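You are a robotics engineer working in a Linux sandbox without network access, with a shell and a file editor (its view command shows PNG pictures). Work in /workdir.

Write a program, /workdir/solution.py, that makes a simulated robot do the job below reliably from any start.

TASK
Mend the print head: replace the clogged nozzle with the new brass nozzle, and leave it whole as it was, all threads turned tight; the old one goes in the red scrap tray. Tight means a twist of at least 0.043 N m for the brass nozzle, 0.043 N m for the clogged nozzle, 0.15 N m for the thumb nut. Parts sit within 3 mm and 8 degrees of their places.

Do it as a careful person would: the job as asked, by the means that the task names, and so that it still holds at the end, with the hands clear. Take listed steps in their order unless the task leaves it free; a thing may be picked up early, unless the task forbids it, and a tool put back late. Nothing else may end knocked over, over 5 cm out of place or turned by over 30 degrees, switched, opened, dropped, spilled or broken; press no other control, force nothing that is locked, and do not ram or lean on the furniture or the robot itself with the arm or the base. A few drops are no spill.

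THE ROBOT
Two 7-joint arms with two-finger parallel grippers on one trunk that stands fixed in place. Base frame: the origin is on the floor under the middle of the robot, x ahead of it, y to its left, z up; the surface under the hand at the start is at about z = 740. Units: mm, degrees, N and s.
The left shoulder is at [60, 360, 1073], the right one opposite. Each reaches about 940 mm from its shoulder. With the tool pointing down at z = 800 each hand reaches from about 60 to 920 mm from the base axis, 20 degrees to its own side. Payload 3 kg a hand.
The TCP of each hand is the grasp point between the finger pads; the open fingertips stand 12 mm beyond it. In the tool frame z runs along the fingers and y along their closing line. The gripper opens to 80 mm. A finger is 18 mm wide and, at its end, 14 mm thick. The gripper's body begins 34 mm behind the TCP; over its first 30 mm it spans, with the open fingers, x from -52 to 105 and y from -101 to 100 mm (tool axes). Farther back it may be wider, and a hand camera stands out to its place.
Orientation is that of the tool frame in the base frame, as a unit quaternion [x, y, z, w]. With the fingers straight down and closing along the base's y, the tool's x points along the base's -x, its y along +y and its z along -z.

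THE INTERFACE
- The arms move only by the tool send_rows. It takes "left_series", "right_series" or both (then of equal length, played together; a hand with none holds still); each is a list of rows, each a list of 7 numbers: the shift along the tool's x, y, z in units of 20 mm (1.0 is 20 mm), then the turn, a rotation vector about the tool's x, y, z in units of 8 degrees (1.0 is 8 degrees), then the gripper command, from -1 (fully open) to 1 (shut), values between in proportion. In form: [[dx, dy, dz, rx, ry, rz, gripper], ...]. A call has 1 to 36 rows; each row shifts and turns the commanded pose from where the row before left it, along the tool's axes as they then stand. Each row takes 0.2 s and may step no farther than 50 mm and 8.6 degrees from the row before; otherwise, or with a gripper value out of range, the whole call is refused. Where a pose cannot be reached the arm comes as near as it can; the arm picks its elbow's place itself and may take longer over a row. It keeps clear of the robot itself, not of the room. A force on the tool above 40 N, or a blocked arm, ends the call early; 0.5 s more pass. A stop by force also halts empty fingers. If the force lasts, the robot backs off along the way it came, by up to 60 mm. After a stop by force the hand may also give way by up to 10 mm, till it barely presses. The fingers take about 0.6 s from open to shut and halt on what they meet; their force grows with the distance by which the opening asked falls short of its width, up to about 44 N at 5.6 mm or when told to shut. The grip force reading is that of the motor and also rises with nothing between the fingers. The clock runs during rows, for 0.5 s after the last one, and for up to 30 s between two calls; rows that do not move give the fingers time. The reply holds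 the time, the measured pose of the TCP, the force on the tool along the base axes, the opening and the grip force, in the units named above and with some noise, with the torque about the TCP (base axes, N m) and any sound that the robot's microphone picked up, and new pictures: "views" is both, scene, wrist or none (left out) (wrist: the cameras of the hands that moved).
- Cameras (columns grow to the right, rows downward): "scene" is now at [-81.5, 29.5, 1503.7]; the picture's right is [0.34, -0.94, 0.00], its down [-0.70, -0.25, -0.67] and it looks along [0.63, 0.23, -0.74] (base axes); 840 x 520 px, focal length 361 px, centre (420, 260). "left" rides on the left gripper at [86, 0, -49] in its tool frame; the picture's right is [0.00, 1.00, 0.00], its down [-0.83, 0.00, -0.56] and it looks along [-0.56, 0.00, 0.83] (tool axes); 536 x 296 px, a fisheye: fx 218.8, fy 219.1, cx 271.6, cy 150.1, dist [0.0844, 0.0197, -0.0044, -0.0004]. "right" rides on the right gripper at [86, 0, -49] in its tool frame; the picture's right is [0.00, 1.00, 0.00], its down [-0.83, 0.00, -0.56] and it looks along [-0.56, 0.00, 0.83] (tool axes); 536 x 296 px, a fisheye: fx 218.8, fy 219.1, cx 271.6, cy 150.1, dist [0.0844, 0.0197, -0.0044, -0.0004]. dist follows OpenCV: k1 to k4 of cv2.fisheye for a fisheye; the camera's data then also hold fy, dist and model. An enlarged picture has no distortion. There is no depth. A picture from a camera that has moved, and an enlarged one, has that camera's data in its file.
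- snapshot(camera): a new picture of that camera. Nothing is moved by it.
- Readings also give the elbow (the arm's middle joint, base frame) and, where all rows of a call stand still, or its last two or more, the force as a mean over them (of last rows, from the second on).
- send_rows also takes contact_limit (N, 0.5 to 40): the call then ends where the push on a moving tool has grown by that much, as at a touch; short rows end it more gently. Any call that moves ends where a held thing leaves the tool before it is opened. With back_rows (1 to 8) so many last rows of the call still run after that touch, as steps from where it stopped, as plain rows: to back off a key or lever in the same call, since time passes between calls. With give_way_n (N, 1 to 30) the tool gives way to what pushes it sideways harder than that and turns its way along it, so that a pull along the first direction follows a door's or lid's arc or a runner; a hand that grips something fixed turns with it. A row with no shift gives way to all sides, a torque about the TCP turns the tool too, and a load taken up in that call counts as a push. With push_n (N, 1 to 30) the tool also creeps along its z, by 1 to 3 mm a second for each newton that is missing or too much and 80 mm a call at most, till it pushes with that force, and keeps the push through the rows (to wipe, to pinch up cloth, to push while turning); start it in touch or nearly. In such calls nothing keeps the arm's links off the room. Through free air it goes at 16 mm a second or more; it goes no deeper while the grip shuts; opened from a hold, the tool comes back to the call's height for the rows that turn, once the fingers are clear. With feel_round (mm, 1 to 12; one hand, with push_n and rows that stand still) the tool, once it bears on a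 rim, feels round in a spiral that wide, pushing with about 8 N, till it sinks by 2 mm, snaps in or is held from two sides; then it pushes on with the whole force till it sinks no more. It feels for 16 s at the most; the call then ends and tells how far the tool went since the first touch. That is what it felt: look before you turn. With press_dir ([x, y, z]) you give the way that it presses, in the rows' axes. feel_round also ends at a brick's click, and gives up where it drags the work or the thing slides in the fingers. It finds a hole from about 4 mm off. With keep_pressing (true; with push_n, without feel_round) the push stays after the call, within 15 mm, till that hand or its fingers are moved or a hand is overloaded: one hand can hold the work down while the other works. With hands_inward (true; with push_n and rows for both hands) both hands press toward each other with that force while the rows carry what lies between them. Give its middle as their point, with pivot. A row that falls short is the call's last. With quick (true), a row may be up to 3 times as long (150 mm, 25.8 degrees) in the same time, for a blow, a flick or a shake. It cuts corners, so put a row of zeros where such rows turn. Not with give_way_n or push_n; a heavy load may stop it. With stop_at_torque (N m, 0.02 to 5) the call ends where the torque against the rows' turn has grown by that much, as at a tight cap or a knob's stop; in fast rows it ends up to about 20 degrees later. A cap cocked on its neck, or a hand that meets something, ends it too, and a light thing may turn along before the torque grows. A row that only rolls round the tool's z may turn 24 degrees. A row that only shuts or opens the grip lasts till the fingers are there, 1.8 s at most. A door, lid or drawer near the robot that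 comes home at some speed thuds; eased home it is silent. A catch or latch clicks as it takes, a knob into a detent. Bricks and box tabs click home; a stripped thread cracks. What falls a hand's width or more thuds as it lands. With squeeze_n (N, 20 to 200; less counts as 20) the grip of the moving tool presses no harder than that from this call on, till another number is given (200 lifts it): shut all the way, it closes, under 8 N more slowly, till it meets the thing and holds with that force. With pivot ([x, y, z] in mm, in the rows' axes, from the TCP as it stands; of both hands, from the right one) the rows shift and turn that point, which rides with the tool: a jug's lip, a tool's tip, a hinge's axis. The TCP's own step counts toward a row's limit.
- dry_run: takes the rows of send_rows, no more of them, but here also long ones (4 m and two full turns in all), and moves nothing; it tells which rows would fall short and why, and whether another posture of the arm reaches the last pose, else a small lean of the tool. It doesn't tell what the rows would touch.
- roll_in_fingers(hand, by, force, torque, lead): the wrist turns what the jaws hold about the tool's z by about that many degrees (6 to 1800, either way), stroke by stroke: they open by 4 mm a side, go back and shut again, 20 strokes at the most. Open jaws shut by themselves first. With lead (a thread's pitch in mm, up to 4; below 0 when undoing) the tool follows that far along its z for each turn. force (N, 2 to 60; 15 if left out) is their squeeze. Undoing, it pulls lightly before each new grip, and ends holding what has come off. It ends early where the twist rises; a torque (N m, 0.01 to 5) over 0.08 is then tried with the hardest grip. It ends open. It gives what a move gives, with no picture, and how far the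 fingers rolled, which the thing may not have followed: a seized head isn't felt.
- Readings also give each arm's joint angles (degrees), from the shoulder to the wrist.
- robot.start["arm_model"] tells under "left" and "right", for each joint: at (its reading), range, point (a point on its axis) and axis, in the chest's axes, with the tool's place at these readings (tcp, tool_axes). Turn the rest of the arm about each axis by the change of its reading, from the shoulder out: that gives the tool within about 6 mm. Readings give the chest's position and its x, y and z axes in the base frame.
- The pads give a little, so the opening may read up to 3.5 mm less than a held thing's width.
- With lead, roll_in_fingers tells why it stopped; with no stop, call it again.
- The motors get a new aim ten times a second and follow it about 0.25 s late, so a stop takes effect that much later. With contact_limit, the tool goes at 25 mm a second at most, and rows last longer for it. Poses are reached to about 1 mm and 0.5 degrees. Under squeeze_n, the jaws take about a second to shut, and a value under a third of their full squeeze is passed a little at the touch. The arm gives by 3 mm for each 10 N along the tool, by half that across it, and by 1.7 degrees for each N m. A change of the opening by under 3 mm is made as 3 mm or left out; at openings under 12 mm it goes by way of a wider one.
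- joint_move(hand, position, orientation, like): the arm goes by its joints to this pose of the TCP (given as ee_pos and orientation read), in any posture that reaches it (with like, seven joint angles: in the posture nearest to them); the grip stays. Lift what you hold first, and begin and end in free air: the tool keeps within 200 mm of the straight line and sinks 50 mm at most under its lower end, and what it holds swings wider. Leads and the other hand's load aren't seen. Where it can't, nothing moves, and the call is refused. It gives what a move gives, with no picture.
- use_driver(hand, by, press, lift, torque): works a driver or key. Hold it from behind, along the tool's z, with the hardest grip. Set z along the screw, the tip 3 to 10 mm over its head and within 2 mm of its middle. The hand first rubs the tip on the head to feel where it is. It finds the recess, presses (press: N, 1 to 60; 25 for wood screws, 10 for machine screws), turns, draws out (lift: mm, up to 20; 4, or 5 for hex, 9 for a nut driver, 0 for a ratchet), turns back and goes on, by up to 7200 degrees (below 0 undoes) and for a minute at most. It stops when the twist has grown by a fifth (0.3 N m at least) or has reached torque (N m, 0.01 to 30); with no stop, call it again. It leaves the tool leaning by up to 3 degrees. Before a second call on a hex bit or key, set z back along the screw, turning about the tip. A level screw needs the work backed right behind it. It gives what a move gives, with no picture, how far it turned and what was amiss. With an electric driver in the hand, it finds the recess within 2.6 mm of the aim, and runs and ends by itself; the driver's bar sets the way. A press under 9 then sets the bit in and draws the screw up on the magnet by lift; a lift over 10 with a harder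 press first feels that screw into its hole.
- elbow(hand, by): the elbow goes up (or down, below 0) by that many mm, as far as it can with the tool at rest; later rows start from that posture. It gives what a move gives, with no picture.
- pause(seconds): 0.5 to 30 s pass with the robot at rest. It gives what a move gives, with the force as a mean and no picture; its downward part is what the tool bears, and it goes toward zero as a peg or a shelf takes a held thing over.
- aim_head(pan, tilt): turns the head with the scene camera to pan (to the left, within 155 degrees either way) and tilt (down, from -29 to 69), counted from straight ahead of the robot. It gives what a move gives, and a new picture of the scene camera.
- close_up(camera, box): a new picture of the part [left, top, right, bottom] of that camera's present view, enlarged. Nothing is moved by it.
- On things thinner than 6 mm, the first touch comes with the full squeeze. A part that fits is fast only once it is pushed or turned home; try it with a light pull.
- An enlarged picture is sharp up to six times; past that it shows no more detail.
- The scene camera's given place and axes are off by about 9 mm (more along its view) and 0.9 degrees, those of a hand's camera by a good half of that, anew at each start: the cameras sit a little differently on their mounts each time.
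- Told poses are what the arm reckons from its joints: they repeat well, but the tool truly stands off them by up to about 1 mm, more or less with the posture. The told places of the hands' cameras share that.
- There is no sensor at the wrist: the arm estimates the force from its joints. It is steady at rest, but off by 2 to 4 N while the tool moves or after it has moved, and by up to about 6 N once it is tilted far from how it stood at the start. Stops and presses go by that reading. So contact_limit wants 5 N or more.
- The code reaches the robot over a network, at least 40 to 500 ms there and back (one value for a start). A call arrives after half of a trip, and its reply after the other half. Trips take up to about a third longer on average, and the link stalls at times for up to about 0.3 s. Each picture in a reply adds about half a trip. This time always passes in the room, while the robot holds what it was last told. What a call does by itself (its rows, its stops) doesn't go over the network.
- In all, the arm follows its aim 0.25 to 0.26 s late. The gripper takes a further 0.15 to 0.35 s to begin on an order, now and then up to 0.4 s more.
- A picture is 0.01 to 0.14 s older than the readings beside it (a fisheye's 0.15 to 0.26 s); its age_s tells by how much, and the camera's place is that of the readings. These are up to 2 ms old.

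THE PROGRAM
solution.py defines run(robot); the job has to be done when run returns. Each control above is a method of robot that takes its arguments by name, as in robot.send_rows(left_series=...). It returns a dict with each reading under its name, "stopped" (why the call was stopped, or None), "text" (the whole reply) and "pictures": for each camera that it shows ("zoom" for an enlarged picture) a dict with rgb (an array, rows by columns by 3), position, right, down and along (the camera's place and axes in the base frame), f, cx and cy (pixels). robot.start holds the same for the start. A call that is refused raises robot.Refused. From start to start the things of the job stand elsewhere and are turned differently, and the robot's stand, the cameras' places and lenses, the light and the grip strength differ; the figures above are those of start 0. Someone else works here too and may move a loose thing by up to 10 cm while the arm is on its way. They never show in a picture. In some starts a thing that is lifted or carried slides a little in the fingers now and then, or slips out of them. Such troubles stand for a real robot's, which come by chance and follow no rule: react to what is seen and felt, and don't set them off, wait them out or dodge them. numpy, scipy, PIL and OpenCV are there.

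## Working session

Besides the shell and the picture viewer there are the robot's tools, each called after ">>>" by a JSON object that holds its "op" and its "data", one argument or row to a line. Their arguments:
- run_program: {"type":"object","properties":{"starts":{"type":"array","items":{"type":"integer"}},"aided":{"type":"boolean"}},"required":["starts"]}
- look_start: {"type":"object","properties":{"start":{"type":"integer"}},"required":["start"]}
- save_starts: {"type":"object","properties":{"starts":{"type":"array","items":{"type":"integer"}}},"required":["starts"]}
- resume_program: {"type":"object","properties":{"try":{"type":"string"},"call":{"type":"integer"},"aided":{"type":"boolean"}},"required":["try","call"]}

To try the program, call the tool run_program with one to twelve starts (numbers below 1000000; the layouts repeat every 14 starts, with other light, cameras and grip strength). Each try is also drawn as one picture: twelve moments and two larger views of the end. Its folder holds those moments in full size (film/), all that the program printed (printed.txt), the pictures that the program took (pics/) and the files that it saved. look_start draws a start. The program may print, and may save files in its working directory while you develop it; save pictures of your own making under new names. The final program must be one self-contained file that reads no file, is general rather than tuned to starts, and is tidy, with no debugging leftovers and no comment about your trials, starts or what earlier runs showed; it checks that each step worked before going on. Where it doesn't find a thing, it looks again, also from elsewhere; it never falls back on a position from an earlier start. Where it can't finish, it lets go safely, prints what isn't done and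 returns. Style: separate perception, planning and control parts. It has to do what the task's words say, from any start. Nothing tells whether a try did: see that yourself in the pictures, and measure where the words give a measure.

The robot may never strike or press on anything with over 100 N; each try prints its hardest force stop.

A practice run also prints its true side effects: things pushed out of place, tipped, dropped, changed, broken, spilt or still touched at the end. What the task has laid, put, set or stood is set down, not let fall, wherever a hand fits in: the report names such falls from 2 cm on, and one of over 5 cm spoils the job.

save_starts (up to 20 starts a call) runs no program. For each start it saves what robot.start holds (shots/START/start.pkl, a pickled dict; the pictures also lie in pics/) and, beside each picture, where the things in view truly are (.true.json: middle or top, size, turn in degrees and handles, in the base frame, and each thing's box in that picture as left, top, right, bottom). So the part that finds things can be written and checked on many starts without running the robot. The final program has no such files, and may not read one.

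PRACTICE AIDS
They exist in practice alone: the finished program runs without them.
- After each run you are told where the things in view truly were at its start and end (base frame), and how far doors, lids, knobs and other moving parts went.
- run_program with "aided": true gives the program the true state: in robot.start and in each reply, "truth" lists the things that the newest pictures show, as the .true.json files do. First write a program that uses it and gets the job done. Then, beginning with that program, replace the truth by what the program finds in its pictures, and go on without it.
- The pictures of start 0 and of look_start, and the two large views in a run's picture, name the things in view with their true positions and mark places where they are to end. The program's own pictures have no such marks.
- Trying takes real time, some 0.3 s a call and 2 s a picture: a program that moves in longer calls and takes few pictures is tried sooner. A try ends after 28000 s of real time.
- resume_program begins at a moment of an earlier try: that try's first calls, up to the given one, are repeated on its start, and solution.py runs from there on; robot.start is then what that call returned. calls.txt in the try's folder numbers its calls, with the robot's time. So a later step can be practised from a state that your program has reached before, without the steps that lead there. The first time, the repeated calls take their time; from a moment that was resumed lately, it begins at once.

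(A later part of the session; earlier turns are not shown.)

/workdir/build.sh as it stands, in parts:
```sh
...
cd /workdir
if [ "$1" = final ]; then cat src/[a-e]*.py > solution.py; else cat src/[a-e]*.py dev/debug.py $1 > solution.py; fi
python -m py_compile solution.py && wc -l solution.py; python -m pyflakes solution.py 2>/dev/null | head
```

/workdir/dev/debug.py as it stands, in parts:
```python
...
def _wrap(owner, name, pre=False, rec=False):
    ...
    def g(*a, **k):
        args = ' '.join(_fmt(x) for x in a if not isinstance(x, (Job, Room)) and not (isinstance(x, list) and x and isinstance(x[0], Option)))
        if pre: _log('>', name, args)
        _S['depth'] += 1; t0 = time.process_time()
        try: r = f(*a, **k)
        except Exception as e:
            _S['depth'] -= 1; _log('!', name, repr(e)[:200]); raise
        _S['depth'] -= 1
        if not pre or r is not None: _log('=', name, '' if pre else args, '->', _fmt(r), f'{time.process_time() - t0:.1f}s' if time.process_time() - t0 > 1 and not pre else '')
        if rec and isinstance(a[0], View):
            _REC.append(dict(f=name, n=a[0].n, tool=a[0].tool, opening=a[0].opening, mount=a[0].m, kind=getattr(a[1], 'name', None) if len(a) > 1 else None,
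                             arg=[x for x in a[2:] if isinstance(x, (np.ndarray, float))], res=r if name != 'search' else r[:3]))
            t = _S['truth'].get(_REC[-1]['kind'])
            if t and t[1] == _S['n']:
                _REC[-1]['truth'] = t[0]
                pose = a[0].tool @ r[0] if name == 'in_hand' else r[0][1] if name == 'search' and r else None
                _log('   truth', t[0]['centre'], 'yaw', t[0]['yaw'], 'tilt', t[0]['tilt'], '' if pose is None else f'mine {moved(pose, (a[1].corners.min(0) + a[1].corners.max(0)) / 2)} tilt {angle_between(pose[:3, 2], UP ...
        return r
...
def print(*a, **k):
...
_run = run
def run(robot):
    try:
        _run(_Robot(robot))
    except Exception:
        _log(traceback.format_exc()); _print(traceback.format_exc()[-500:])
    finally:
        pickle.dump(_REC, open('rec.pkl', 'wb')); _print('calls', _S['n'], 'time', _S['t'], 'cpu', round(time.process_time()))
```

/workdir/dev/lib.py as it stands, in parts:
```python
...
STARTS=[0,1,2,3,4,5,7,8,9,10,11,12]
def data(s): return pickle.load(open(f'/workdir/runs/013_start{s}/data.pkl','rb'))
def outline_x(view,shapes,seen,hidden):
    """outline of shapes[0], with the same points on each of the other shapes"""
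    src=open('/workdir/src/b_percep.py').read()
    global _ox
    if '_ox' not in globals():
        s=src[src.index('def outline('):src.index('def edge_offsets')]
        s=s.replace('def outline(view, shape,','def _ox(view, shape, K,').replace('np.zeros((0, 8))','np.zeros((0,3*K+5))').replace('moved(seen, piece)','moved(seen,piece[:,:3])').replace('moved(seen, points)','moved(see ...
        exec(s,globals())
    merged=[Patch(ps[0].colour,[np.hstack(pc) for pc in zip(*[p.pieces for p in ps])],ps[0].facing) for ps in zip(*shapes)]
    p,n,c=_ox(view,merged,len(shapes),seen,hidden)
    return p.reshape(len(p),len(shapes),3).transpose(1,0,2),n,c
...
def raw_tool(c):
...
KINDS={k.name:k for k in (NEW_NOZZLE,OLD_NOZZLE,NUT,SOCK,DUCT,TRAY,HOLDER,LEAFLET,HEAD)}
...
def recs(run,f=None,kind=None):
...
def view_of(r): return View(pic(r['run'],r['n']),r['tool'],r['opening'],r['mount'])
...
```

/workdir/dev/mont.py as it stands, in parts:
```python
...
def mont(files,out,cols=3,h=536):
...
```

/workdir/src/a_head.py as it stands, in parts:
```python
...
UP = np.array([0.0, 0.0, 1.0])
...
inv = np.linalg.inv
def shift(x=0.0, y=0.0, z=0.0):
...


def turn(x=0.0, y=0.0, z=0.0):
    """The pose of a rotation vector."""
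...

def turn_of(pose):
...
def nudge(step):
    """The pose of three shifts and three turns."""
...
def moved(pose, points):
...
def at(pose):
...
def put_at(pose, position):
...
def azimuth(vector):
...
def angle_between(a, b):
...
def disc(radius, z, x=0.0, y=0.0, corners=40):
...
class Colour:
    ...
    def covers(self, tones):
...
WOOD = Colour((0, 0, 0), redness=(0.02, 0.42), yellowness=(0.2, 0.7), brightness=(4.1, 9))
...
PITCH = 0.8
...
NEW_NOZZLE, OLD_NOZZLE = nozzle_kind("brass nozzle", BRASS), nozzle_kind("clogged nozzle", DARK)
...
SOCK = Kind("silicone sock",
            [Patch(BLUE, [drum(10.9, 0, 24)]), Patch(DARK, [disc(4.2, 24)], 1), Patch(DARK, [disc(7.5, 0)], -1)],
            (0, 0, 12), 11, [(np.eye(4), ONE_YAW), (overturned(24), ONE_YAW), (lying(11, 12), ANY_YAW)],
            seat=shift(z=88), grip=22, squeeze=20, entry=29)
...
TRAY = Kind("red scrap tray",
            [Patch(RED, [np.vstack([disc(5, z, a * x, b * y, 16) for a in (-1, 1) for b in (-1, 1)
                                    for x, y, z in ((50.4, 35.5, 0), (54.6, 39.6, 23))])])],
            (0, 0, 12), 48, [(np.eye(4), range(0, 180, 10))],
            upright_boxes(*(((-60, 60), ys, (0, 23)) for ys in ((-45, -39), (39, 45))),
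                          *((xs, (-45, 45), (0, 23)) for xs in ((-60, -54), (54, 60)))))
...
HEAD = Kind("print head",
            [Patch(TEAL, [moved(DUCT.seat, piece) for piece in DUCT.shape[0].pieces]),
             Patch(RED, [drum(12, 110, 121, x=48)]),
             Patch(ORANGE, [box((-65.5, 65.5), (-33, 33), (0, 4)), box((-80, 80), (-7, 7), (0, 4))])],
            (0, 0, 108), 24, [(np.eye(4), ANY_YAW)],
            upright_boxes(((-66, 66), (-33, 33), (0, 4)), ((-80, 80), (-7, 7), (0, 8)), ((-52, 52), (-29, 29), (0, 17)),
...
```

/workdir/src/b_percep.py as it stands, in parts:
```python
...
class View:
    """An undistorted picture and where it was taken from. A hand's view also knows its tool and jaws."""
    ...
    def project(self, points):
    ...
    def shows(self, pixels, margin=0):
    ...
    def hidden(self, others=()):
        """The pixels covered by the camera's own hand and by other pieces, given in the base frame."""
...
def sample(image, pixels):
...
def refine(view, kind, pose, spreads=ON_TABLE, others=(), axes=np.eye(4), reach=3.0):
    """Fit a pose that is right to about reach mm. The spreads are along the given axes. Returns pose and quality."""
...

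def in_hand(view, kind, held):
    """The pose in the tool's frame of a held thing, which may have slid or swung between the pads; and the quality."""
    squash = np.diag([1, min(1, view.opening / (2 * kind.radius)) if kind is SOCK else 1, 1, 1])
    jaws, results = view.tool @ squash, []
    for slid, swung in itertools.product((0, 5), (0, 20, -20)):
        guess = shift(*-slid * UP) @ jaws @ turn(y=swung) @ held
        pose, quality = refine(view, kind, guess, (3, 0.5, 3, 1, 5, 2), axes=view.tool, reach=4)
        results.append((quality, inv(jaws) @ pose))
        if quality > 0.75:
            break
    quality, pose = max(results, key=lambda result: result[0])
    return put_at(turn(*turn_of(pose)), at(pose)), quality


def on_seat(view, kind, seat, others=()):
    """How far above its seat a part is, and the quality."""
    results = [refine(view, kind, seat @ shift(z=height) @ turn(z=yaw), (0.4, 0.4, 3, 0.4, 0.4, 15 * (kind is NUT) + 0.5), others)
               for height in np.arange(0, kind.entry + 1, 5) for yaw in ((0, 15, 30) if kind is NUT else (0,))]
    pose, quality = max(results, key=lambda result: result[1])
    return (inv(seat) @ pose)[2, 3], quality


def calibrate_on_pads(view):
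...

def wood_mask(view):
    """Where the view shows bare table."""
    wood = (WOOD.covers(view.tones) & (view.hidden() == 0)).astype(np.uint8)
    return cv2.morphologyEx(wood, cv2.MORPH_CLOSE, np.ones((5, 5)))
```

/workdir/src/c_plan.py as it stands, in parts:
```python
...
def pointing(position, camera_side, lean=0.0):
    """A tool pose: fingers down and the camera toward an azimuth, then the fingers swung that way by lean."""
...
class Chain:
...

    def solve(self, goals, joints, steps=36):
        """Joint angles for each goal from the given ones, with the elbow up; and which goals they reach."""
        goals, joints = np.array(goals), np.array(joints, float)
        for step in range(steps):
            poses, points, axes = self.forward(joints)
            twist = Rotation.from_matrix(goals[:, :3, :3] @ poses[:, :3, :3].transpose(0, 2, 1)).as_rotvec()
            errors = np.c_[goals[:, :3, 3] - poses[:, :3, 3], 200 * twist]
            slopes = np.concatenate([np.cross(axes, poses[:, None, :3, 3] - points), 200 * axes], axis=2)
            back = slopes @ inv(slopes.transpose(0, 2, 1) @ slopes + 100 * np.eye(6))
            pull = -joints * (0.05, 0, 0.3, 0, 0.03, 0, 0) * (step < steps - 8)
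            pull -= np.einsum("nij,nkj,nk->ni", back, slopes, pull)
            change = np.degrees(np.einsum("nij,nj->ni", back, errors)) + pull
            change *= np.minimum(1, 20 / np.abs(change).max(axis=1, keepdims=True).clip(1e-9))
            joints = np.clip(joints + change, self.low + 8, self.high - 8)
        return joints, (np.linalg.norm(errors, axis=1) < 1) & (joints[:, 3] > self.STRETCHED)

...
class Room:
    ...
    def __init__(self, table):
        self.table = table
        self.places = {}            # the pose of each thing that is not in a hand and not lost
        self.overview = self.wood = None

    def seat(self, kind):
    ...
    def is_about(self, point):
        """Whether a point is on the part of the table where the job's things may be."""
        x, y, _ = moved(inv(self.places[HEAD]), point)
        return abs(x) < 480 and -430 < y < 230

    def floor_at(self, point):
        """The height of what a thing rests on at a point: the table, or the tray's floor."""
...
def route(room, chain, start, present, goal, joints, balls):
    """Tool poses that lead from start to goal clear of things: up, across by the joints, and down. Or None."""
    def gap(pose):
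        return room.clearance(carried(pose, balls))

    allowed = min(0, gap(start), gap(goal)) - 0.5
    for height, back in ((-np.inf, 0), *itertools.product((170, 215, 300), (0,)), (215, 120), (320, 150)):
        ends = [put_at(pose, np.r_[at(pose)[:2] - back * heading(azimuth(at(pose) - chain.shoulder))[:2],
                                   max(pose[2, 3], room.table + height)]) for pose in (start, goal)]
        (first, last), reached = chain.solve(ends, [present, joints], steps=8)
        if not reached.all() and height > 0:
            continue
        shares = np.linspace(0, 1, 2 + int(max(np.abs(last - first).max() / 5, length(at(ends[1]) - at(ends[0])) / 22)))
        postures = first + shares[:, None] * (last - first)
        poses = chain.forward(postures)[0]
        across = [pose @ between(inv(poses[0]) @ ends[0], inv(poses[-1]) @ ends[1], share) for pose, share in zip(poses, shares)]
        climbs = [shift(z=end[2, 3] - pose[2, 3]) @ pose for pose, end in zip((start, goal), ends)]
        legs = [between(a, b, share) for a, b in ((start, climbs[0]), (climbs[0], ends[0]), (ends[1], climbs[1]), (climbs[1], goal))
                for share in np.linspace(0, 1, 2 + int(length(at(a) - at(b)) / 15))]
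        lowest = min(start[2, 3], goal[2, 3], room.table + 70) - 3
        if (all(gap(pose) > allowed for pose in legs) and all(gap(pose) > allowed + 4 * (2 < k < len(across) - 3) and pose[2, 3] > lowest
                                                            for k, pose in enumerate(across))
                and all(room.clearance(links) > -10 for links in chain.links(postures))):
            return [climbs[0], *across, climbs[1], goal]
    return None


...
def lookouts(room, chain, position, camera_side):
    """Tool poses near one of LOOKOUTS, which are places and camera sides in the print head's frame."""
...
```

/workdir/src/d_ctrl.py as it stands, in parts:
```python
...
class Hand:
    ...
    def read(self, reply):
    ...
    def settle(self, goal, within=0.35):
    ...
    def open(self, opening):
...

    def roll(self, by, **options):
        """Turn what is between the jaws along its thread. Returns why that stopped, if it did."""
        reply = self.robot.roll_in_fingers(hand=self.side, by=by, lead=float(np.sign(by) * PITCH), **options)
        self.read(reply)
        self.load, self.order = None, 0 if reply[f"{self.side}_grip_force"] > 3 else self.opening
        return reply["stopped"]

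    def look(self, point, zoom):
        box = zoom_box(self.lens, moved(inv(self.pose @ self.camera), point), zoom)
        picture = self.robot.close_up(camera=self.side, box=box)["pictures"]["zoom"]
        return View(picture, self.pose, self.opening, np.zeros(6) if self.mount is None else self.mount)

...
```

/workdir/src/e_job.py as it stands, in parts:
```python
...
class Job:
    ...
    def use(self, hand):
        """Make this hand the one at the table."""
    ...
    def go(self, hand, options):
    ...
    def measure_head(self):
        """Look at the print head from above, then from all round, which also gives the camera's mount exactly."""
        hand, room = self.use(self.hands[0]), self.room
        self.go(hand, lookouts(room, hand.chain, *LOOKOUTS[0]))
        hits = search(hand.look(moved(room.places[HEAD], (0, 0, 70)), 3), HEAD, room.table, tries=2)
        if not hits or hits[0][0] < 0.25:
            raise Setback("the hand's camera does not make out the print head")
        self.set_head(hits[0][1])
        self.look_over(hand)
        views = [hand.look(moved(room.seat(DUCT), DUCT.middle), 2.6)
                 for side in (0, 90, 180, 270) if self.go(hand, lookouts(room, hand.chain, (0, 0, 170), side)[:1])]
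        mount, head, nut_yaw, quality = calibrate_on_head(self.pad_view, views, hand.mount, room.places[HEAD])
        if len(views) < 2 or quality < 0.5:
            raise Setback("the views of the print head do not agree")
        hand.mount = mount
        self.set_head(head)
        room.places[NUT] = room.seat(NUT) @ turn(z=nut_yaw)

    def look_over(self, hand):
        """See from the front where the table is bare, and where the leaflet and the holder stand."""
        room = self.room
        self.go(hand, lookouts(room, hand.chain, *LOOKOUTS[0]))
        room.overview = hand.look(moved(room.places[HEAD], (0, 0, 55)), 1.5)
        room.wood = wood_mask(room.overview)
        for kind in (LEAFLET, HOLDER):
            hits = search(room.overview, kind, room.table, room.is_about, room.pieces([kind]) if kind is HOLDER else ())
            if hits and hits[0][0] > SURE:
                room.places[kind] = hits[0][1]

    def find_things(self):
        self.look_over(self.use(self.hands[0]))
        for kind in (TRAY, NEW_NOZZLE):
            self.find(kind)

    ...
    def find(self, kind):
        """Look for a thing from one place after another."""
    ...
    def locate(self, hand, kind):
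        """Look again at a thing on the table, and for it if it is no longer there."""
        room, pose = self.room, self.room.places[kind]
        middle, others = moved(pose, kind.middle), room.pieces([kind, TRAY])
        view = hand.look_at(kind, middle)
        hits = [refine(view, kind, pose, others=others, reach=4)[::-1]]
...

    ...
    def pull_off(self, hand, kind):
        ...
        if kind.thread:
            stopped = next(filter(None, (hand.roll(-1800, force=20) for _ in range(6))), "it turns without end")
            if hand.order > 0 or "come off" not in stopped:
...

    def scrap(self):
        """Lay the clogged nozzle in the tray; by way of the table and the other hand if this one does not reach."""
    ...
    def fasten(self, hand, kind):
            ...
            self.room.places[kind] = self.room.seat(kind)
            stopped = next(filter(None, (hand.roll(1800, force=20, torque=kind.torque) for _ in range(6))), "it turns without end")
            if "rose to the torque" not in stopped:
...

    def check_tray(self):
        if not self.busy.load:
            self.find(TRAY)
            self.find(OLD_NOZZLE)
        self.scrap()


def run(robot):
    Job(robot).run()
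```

View /workdir/pics/m.png

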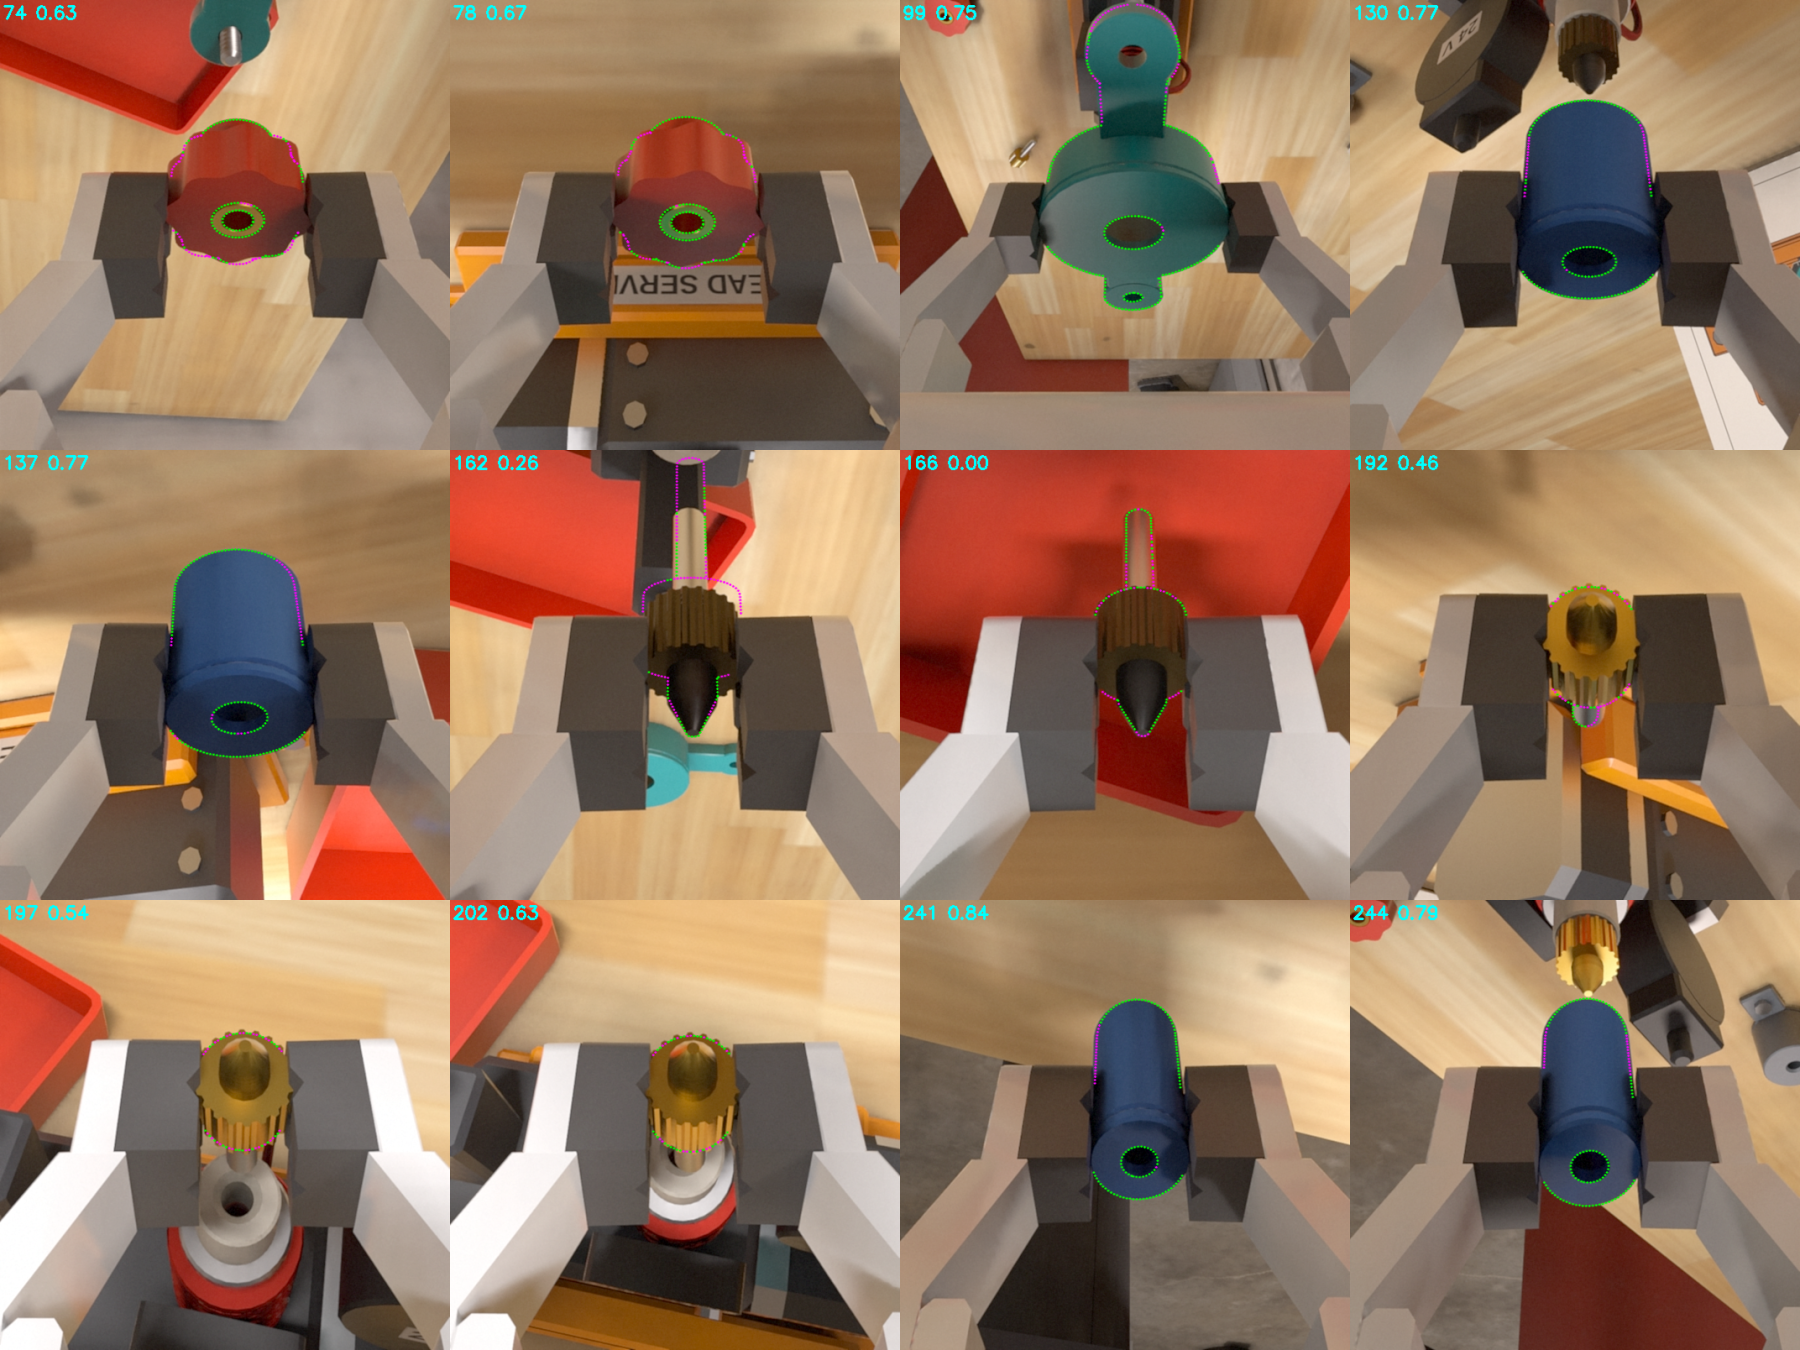

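```bash
cd /workdir && python - <<'E'
def sub(f,*pairs):
    s=open(f).read()
    for a,b in zip(pairs[::2],pairs[1::2]):
        assert s.count(a)==1,(f,a,s.count(a)); s=s.replace(a,b)
    open(f,'w').write(s)
open('dev/ed.py','w').write('''def sub(f,*pairs):
    f='/workdir/src/'+f if '/' not in f else f
    s=open(f).read()
    for a,b in zip(pairs[::2],pairs[1::2]):
        assert s.count(a)==1,(f,a,s.count(a)); s=s.replace(a,b)
    open(f,'w').write(s)
def swap(f,start,end,new):
    f='/workdir/src/'+f if '/' not in f else f
    s=open(f).read(); assert s.count(start)==1,(start,s.count(start)); i=s.index(start); j=s.index(end,i+1) if end else len(s)
    open(f,'w').write(s[:i]+new+s[j:])
''')
exec(open('dev/ed.py').read())
swap('b_percep.py','def in_hand(','def on_seat(','''def in_hand(view, kind, held):
    """The pose in the tool's frame of a held thing, and the quality.

    One camera can hardly tell a shift along its ray, so the pose is kept unless the thing has plainly slid or swung."""
    jaws = view.tool @ np.diag([1, min(1, view.opening / (2 * kind.radius)) if kind is SOCK else 1, 1, 1])
    middle = moved(held, kind.middle)

    def fitted(slid, swung, give):
        guess = shift(*middle) @ nudge((0, 0, slid, 0, swung, 0)) @ shift(*-middle) @ held
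        pose, quality = refine(view, kind, jaws @ guess, (0.1 * give, 0.5, 3, 0.5, 3 * give, 3), axes=view.tool, reach=4)
        pose = inv(jaws) @ pose
        return put_at(turn(*turn_of(pose)), at(pose)), quality

    pose, quality = fitted(0, 0, 0)
    loose = max((fitted(slid, swung, 1) for slid in (0, 5, -5) for swung in (0, 15, -15)), key=lambda result: result[1])
    if loose[1] > quality + 0.25:
        return loose
    slid = (moved(pose, kind.middle) - middle)[2]
    return shift(z=-slid * (abs(slid) < 1.5)) @ pose, quality


''')
sub('b_percep.py','''def wood_mask(view):
    """Where the view shows bare table."""
    wood = (WOOD.covers(view.tones) & (view.hidden() == 0)).astype(np.uint8)
    return cv2.morphologyEx(wood, cv2.MORPH_CLOSE, np.ones((5, 5)))''','''def wood_mask(view):
    """Where the view shows bare table."""
    wood = (WOOD.covers(view.tones) & (view.hidden() == 0)).astype(np.uint8)
    return cv2.morphologyEx(wood, cv2.MORPH_CLOSE, np.ones((5, 5)))


def table_mask(view, point):
    """The table's top in the view: the hull of the stretch of wood that lies nearest round a point of it."""
    wood = cv2.morphologyEx(wood_mask(view), cv2.MORPH_OPEN, np.ones((7, 7)))
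    labels = cv2.connectedComponents(wood)[1]
    ring = sample(labels.astype(np.float32), np.round(view.project(point + disc(100, 0, corners=120)))).astype(int)
    top = np.argwhere(labels == np.bincount(ring[ring > 0], minlength=1).argmax())[:, ::-1]
    return cv2.fillConvexPoly(np.zeros_like(wood), cv2.convexHull(top.astype(np.int32)), 1)''')
sub('c_plan.py','def solve(self, goals, joints, steps=36):','def solve(self, goals, joints, steps=36, margin=8):',
 'joints = np.clip(joints + change, self.low + 8, self.high - 8)','joints = np.clip(joints + change, self.low + margin, self.high - margin)',
 'chain.solve(ends, [present, joints], steps=8)','chain.solve(ends, [present, joints], steps=8, margin=0)',
 'self.overview = self.wood = None','self.overview = self.wood = self.top = None     # a view from above; where it shows bare wood, and the table',
 '''        x, y, _ = moved(inv(self.places[HEAD]), point)
        return abs(x) < 480 and -430 < y < 230
''','''        x, y, _ = moved(inv(self.places[HEAD]), point)
        pixel = self.overview.project([(*point[:2], self.table)])
        return abs(x) < 480 and -430 < y < 230 and (y < 0 or not self.overview.shows(pixel)[0] or sample(self.top, pixel)[0] > 0)
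''')
swap('d_ctrl.py','    def roll(','    def look(','''    def screw(self, way, **options):
        """Turn what is between the jaws along its thread, in (1) or out (-1), until that stops. Returns why it did."""
        self.load, place = None, at(self.pose) if way < 0 else options.pop("place")
        for _ in range(8):
            reply = self.robot.roll_in_fingers(hand=self.side, by=1800 * way, lead=PITCH * way, force=20, **options)
            self.read(reply)
            self.order = 0 if reply[f"{self.side}_grip_force"] > 3 else self.opening
            if reply["stopped"]:
                return reply["stopped"]
            self.settle(pointing((*place[:2], self.pose[2, 3] if way < 0 else place[2]), azimuth(self.pose[:3, 0])), 0.6)
        return "it turns without end"

''')
sub('e_job.py','''next(filter(None, (hand.roll(-1800, force=20) for _ in range(6))), "it turns without end")''','hand.screw(-1)',
 '''next(filter(None, (hand.roll(1800, force=20, torque=kind.torque) for _ in range(6))), "it turns without end")''','hand.screw(1, place=moved(self.room.seat(kind), (0, 0, kind.grip)), torque=kind.torque)',
 "lookouts(room, hand.chain, (0, 0, 170), side)[:1])]","lookouts(room, hand.chain, (0, 0, 170), side))]",
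 "for side in (0, 90, 180, 270) if","for side in (170, 80, -10, -100) if",
 '''        self.look_over(self.use(self.hands[0]))
''','',
 '''        room.wood = wood_mask(room.overview)
''','''        room.wood, room.top = wood_mask(room.overview), table_mask(room.overview, at(room.places[HEAD]))
''')
swap('e_job.py','    def check_tray(','def run(robot)','''    def check_tray(self):
        room = self.room
        if not self.busy.load:
            self.go(self.busy, lookouts(room, self.busy.chain, moved(inv(room.places[HEAD]), at(room.places[TRAY])) + (0, -20, 215), 90))
            for kind in (TRAY, OLD_NOZZLE):
                self.locate(self.busy, kind)
        self.scrap()


''')
sub('e_job.py','''        room, pose = self.room, self.room.places[kind]
        middle, others''','''        if kind not in self.room.places:
            return self.find(kind)
        room, pose = self.room, self.room.places[kind]
        middle, others''')
sub('dev/debug.py',"""f'mine {moved(pose, (a[1].corners.min(0) + a[1].corners.max(0)) / 2)} tilt {angle_between(pose[:3, 2], UP):.1f}')""",
"""f'mine {moved(pose, (a[1].corners.min(0) + a[1].corners.max(0)) / 2)} tilt {angle_between(pose[:3, 2], UP):.1f}', f"intool {moved(inv(a[0].tool), t[0]['centre'])}" if name == 'in_hand' else '')""")
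E
cat > dev/v1.py <<'E'
exec(open('/workdir/dev/lib.py').read())
ims=[]
for r in recs('014_start8','in_hand')[:19]:
    v=view_of(r); k=KINDS[r['kind']]; h,q=in_hand(v,k,r['arg'][0]); print(r['n'],k.name,moved(r['arg'][0],k.middle),moved(h,k.middle),turn_of(h@inv(r['arg'][0])),round(q,2))
for s in STARTS:
    d=data(s); v=View(d['over'],raw_tool(d['over']),80); m=table_mask(v,np.r_[d['H'][:2],740]); im=v.rgb[...,::-1].copy(); im[m==0]//=3; im[(m>0)&(wood_mask(v)==0),0]=255; ims.append(im)
mont(ims,'pics/m.png',4,330)
E
python dev/v1.py
```

```text
74 thumb nut [-0.43 -0.   10.58] [-0.43  0.03 10.58] [-0.18 -0.    7.07] 0.7
78 thumb nut [-3.51  0.09 12.88] [-3.51  0.02 12.88] [-0.06 -0.    2.72] 0.65
99 fan duct [ 0.07 -0.    8.18] [ 0.07 -0.29  8.18] [ 0.27  0.   -0.39] 0.75
106 fan duct [-0.9  -0.23  9.07] [-0.9  -0.17  9.07] [-0.21  0.   -0.28] 0.84
130 silicone sock [ 0.09 -0.   10.38] [ 0.09  0.03 10.38] [-0.12 -0.   -0.22] 0.68
137 silicone sock [-2.54  0.05 12.79] [-2.54  0.06 12.79] [ 0.27 -0.   -0.38] 0.71
162 clogged nozzle [ 0.33  0.   10.68] [ 0.33  0.34 10.68] [-0.75 -0.   -0.12] 0.09
166 clogged nozzle [ 0.33  0.   10.68] [ 0.33  0.01 10.68] [ 0.1  0.  -0. ] 0.0
192 brass nozzle [ 1.43 -0.    6.49] [ 1.43 -0.3   6.49] [ 0.   -0.    0.72] 0.43
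197 brass nozzle [ 0.77 -0.29  6.4 ] [ 0.77 -0.16  6.4 ] [-0.    0.   -0.84] 0.41
202 brass nozzle [ 2.91 -0.13  5.22] [ 2.91 -0.08  5.22] [ 0.   -0.   -0.07] 0.45
241 silicone sock [-0.59 -0.    9.88] [-0.59 -0.17  9.88] [0.46 0.   0.12] 0.68
244 silicone sock [-3.09  0.05 12.02] [-3.09 -0.33 12.02] [0.06 0.   1.33] 0.82
272 fan duct [0.3  0.   6.99] [0.3  0.17 6.99] [-0.04 -0.   -0.12] 0.86
277 fan duct [0.08 0.17 7.33] [0.08 0.02 7.33] [ 0.17 -0.    0.13] 0.76
308 thumb nut [0.26 0.   6.92] [ 0.26 -0.01  6.92] [ 0.03 -0.    0.12] 0.68
311 thumb nut [-1.62  0.02  7.83] [-1.62  0.12  7.83] [-0.    0.   -0.73] 0.78
```

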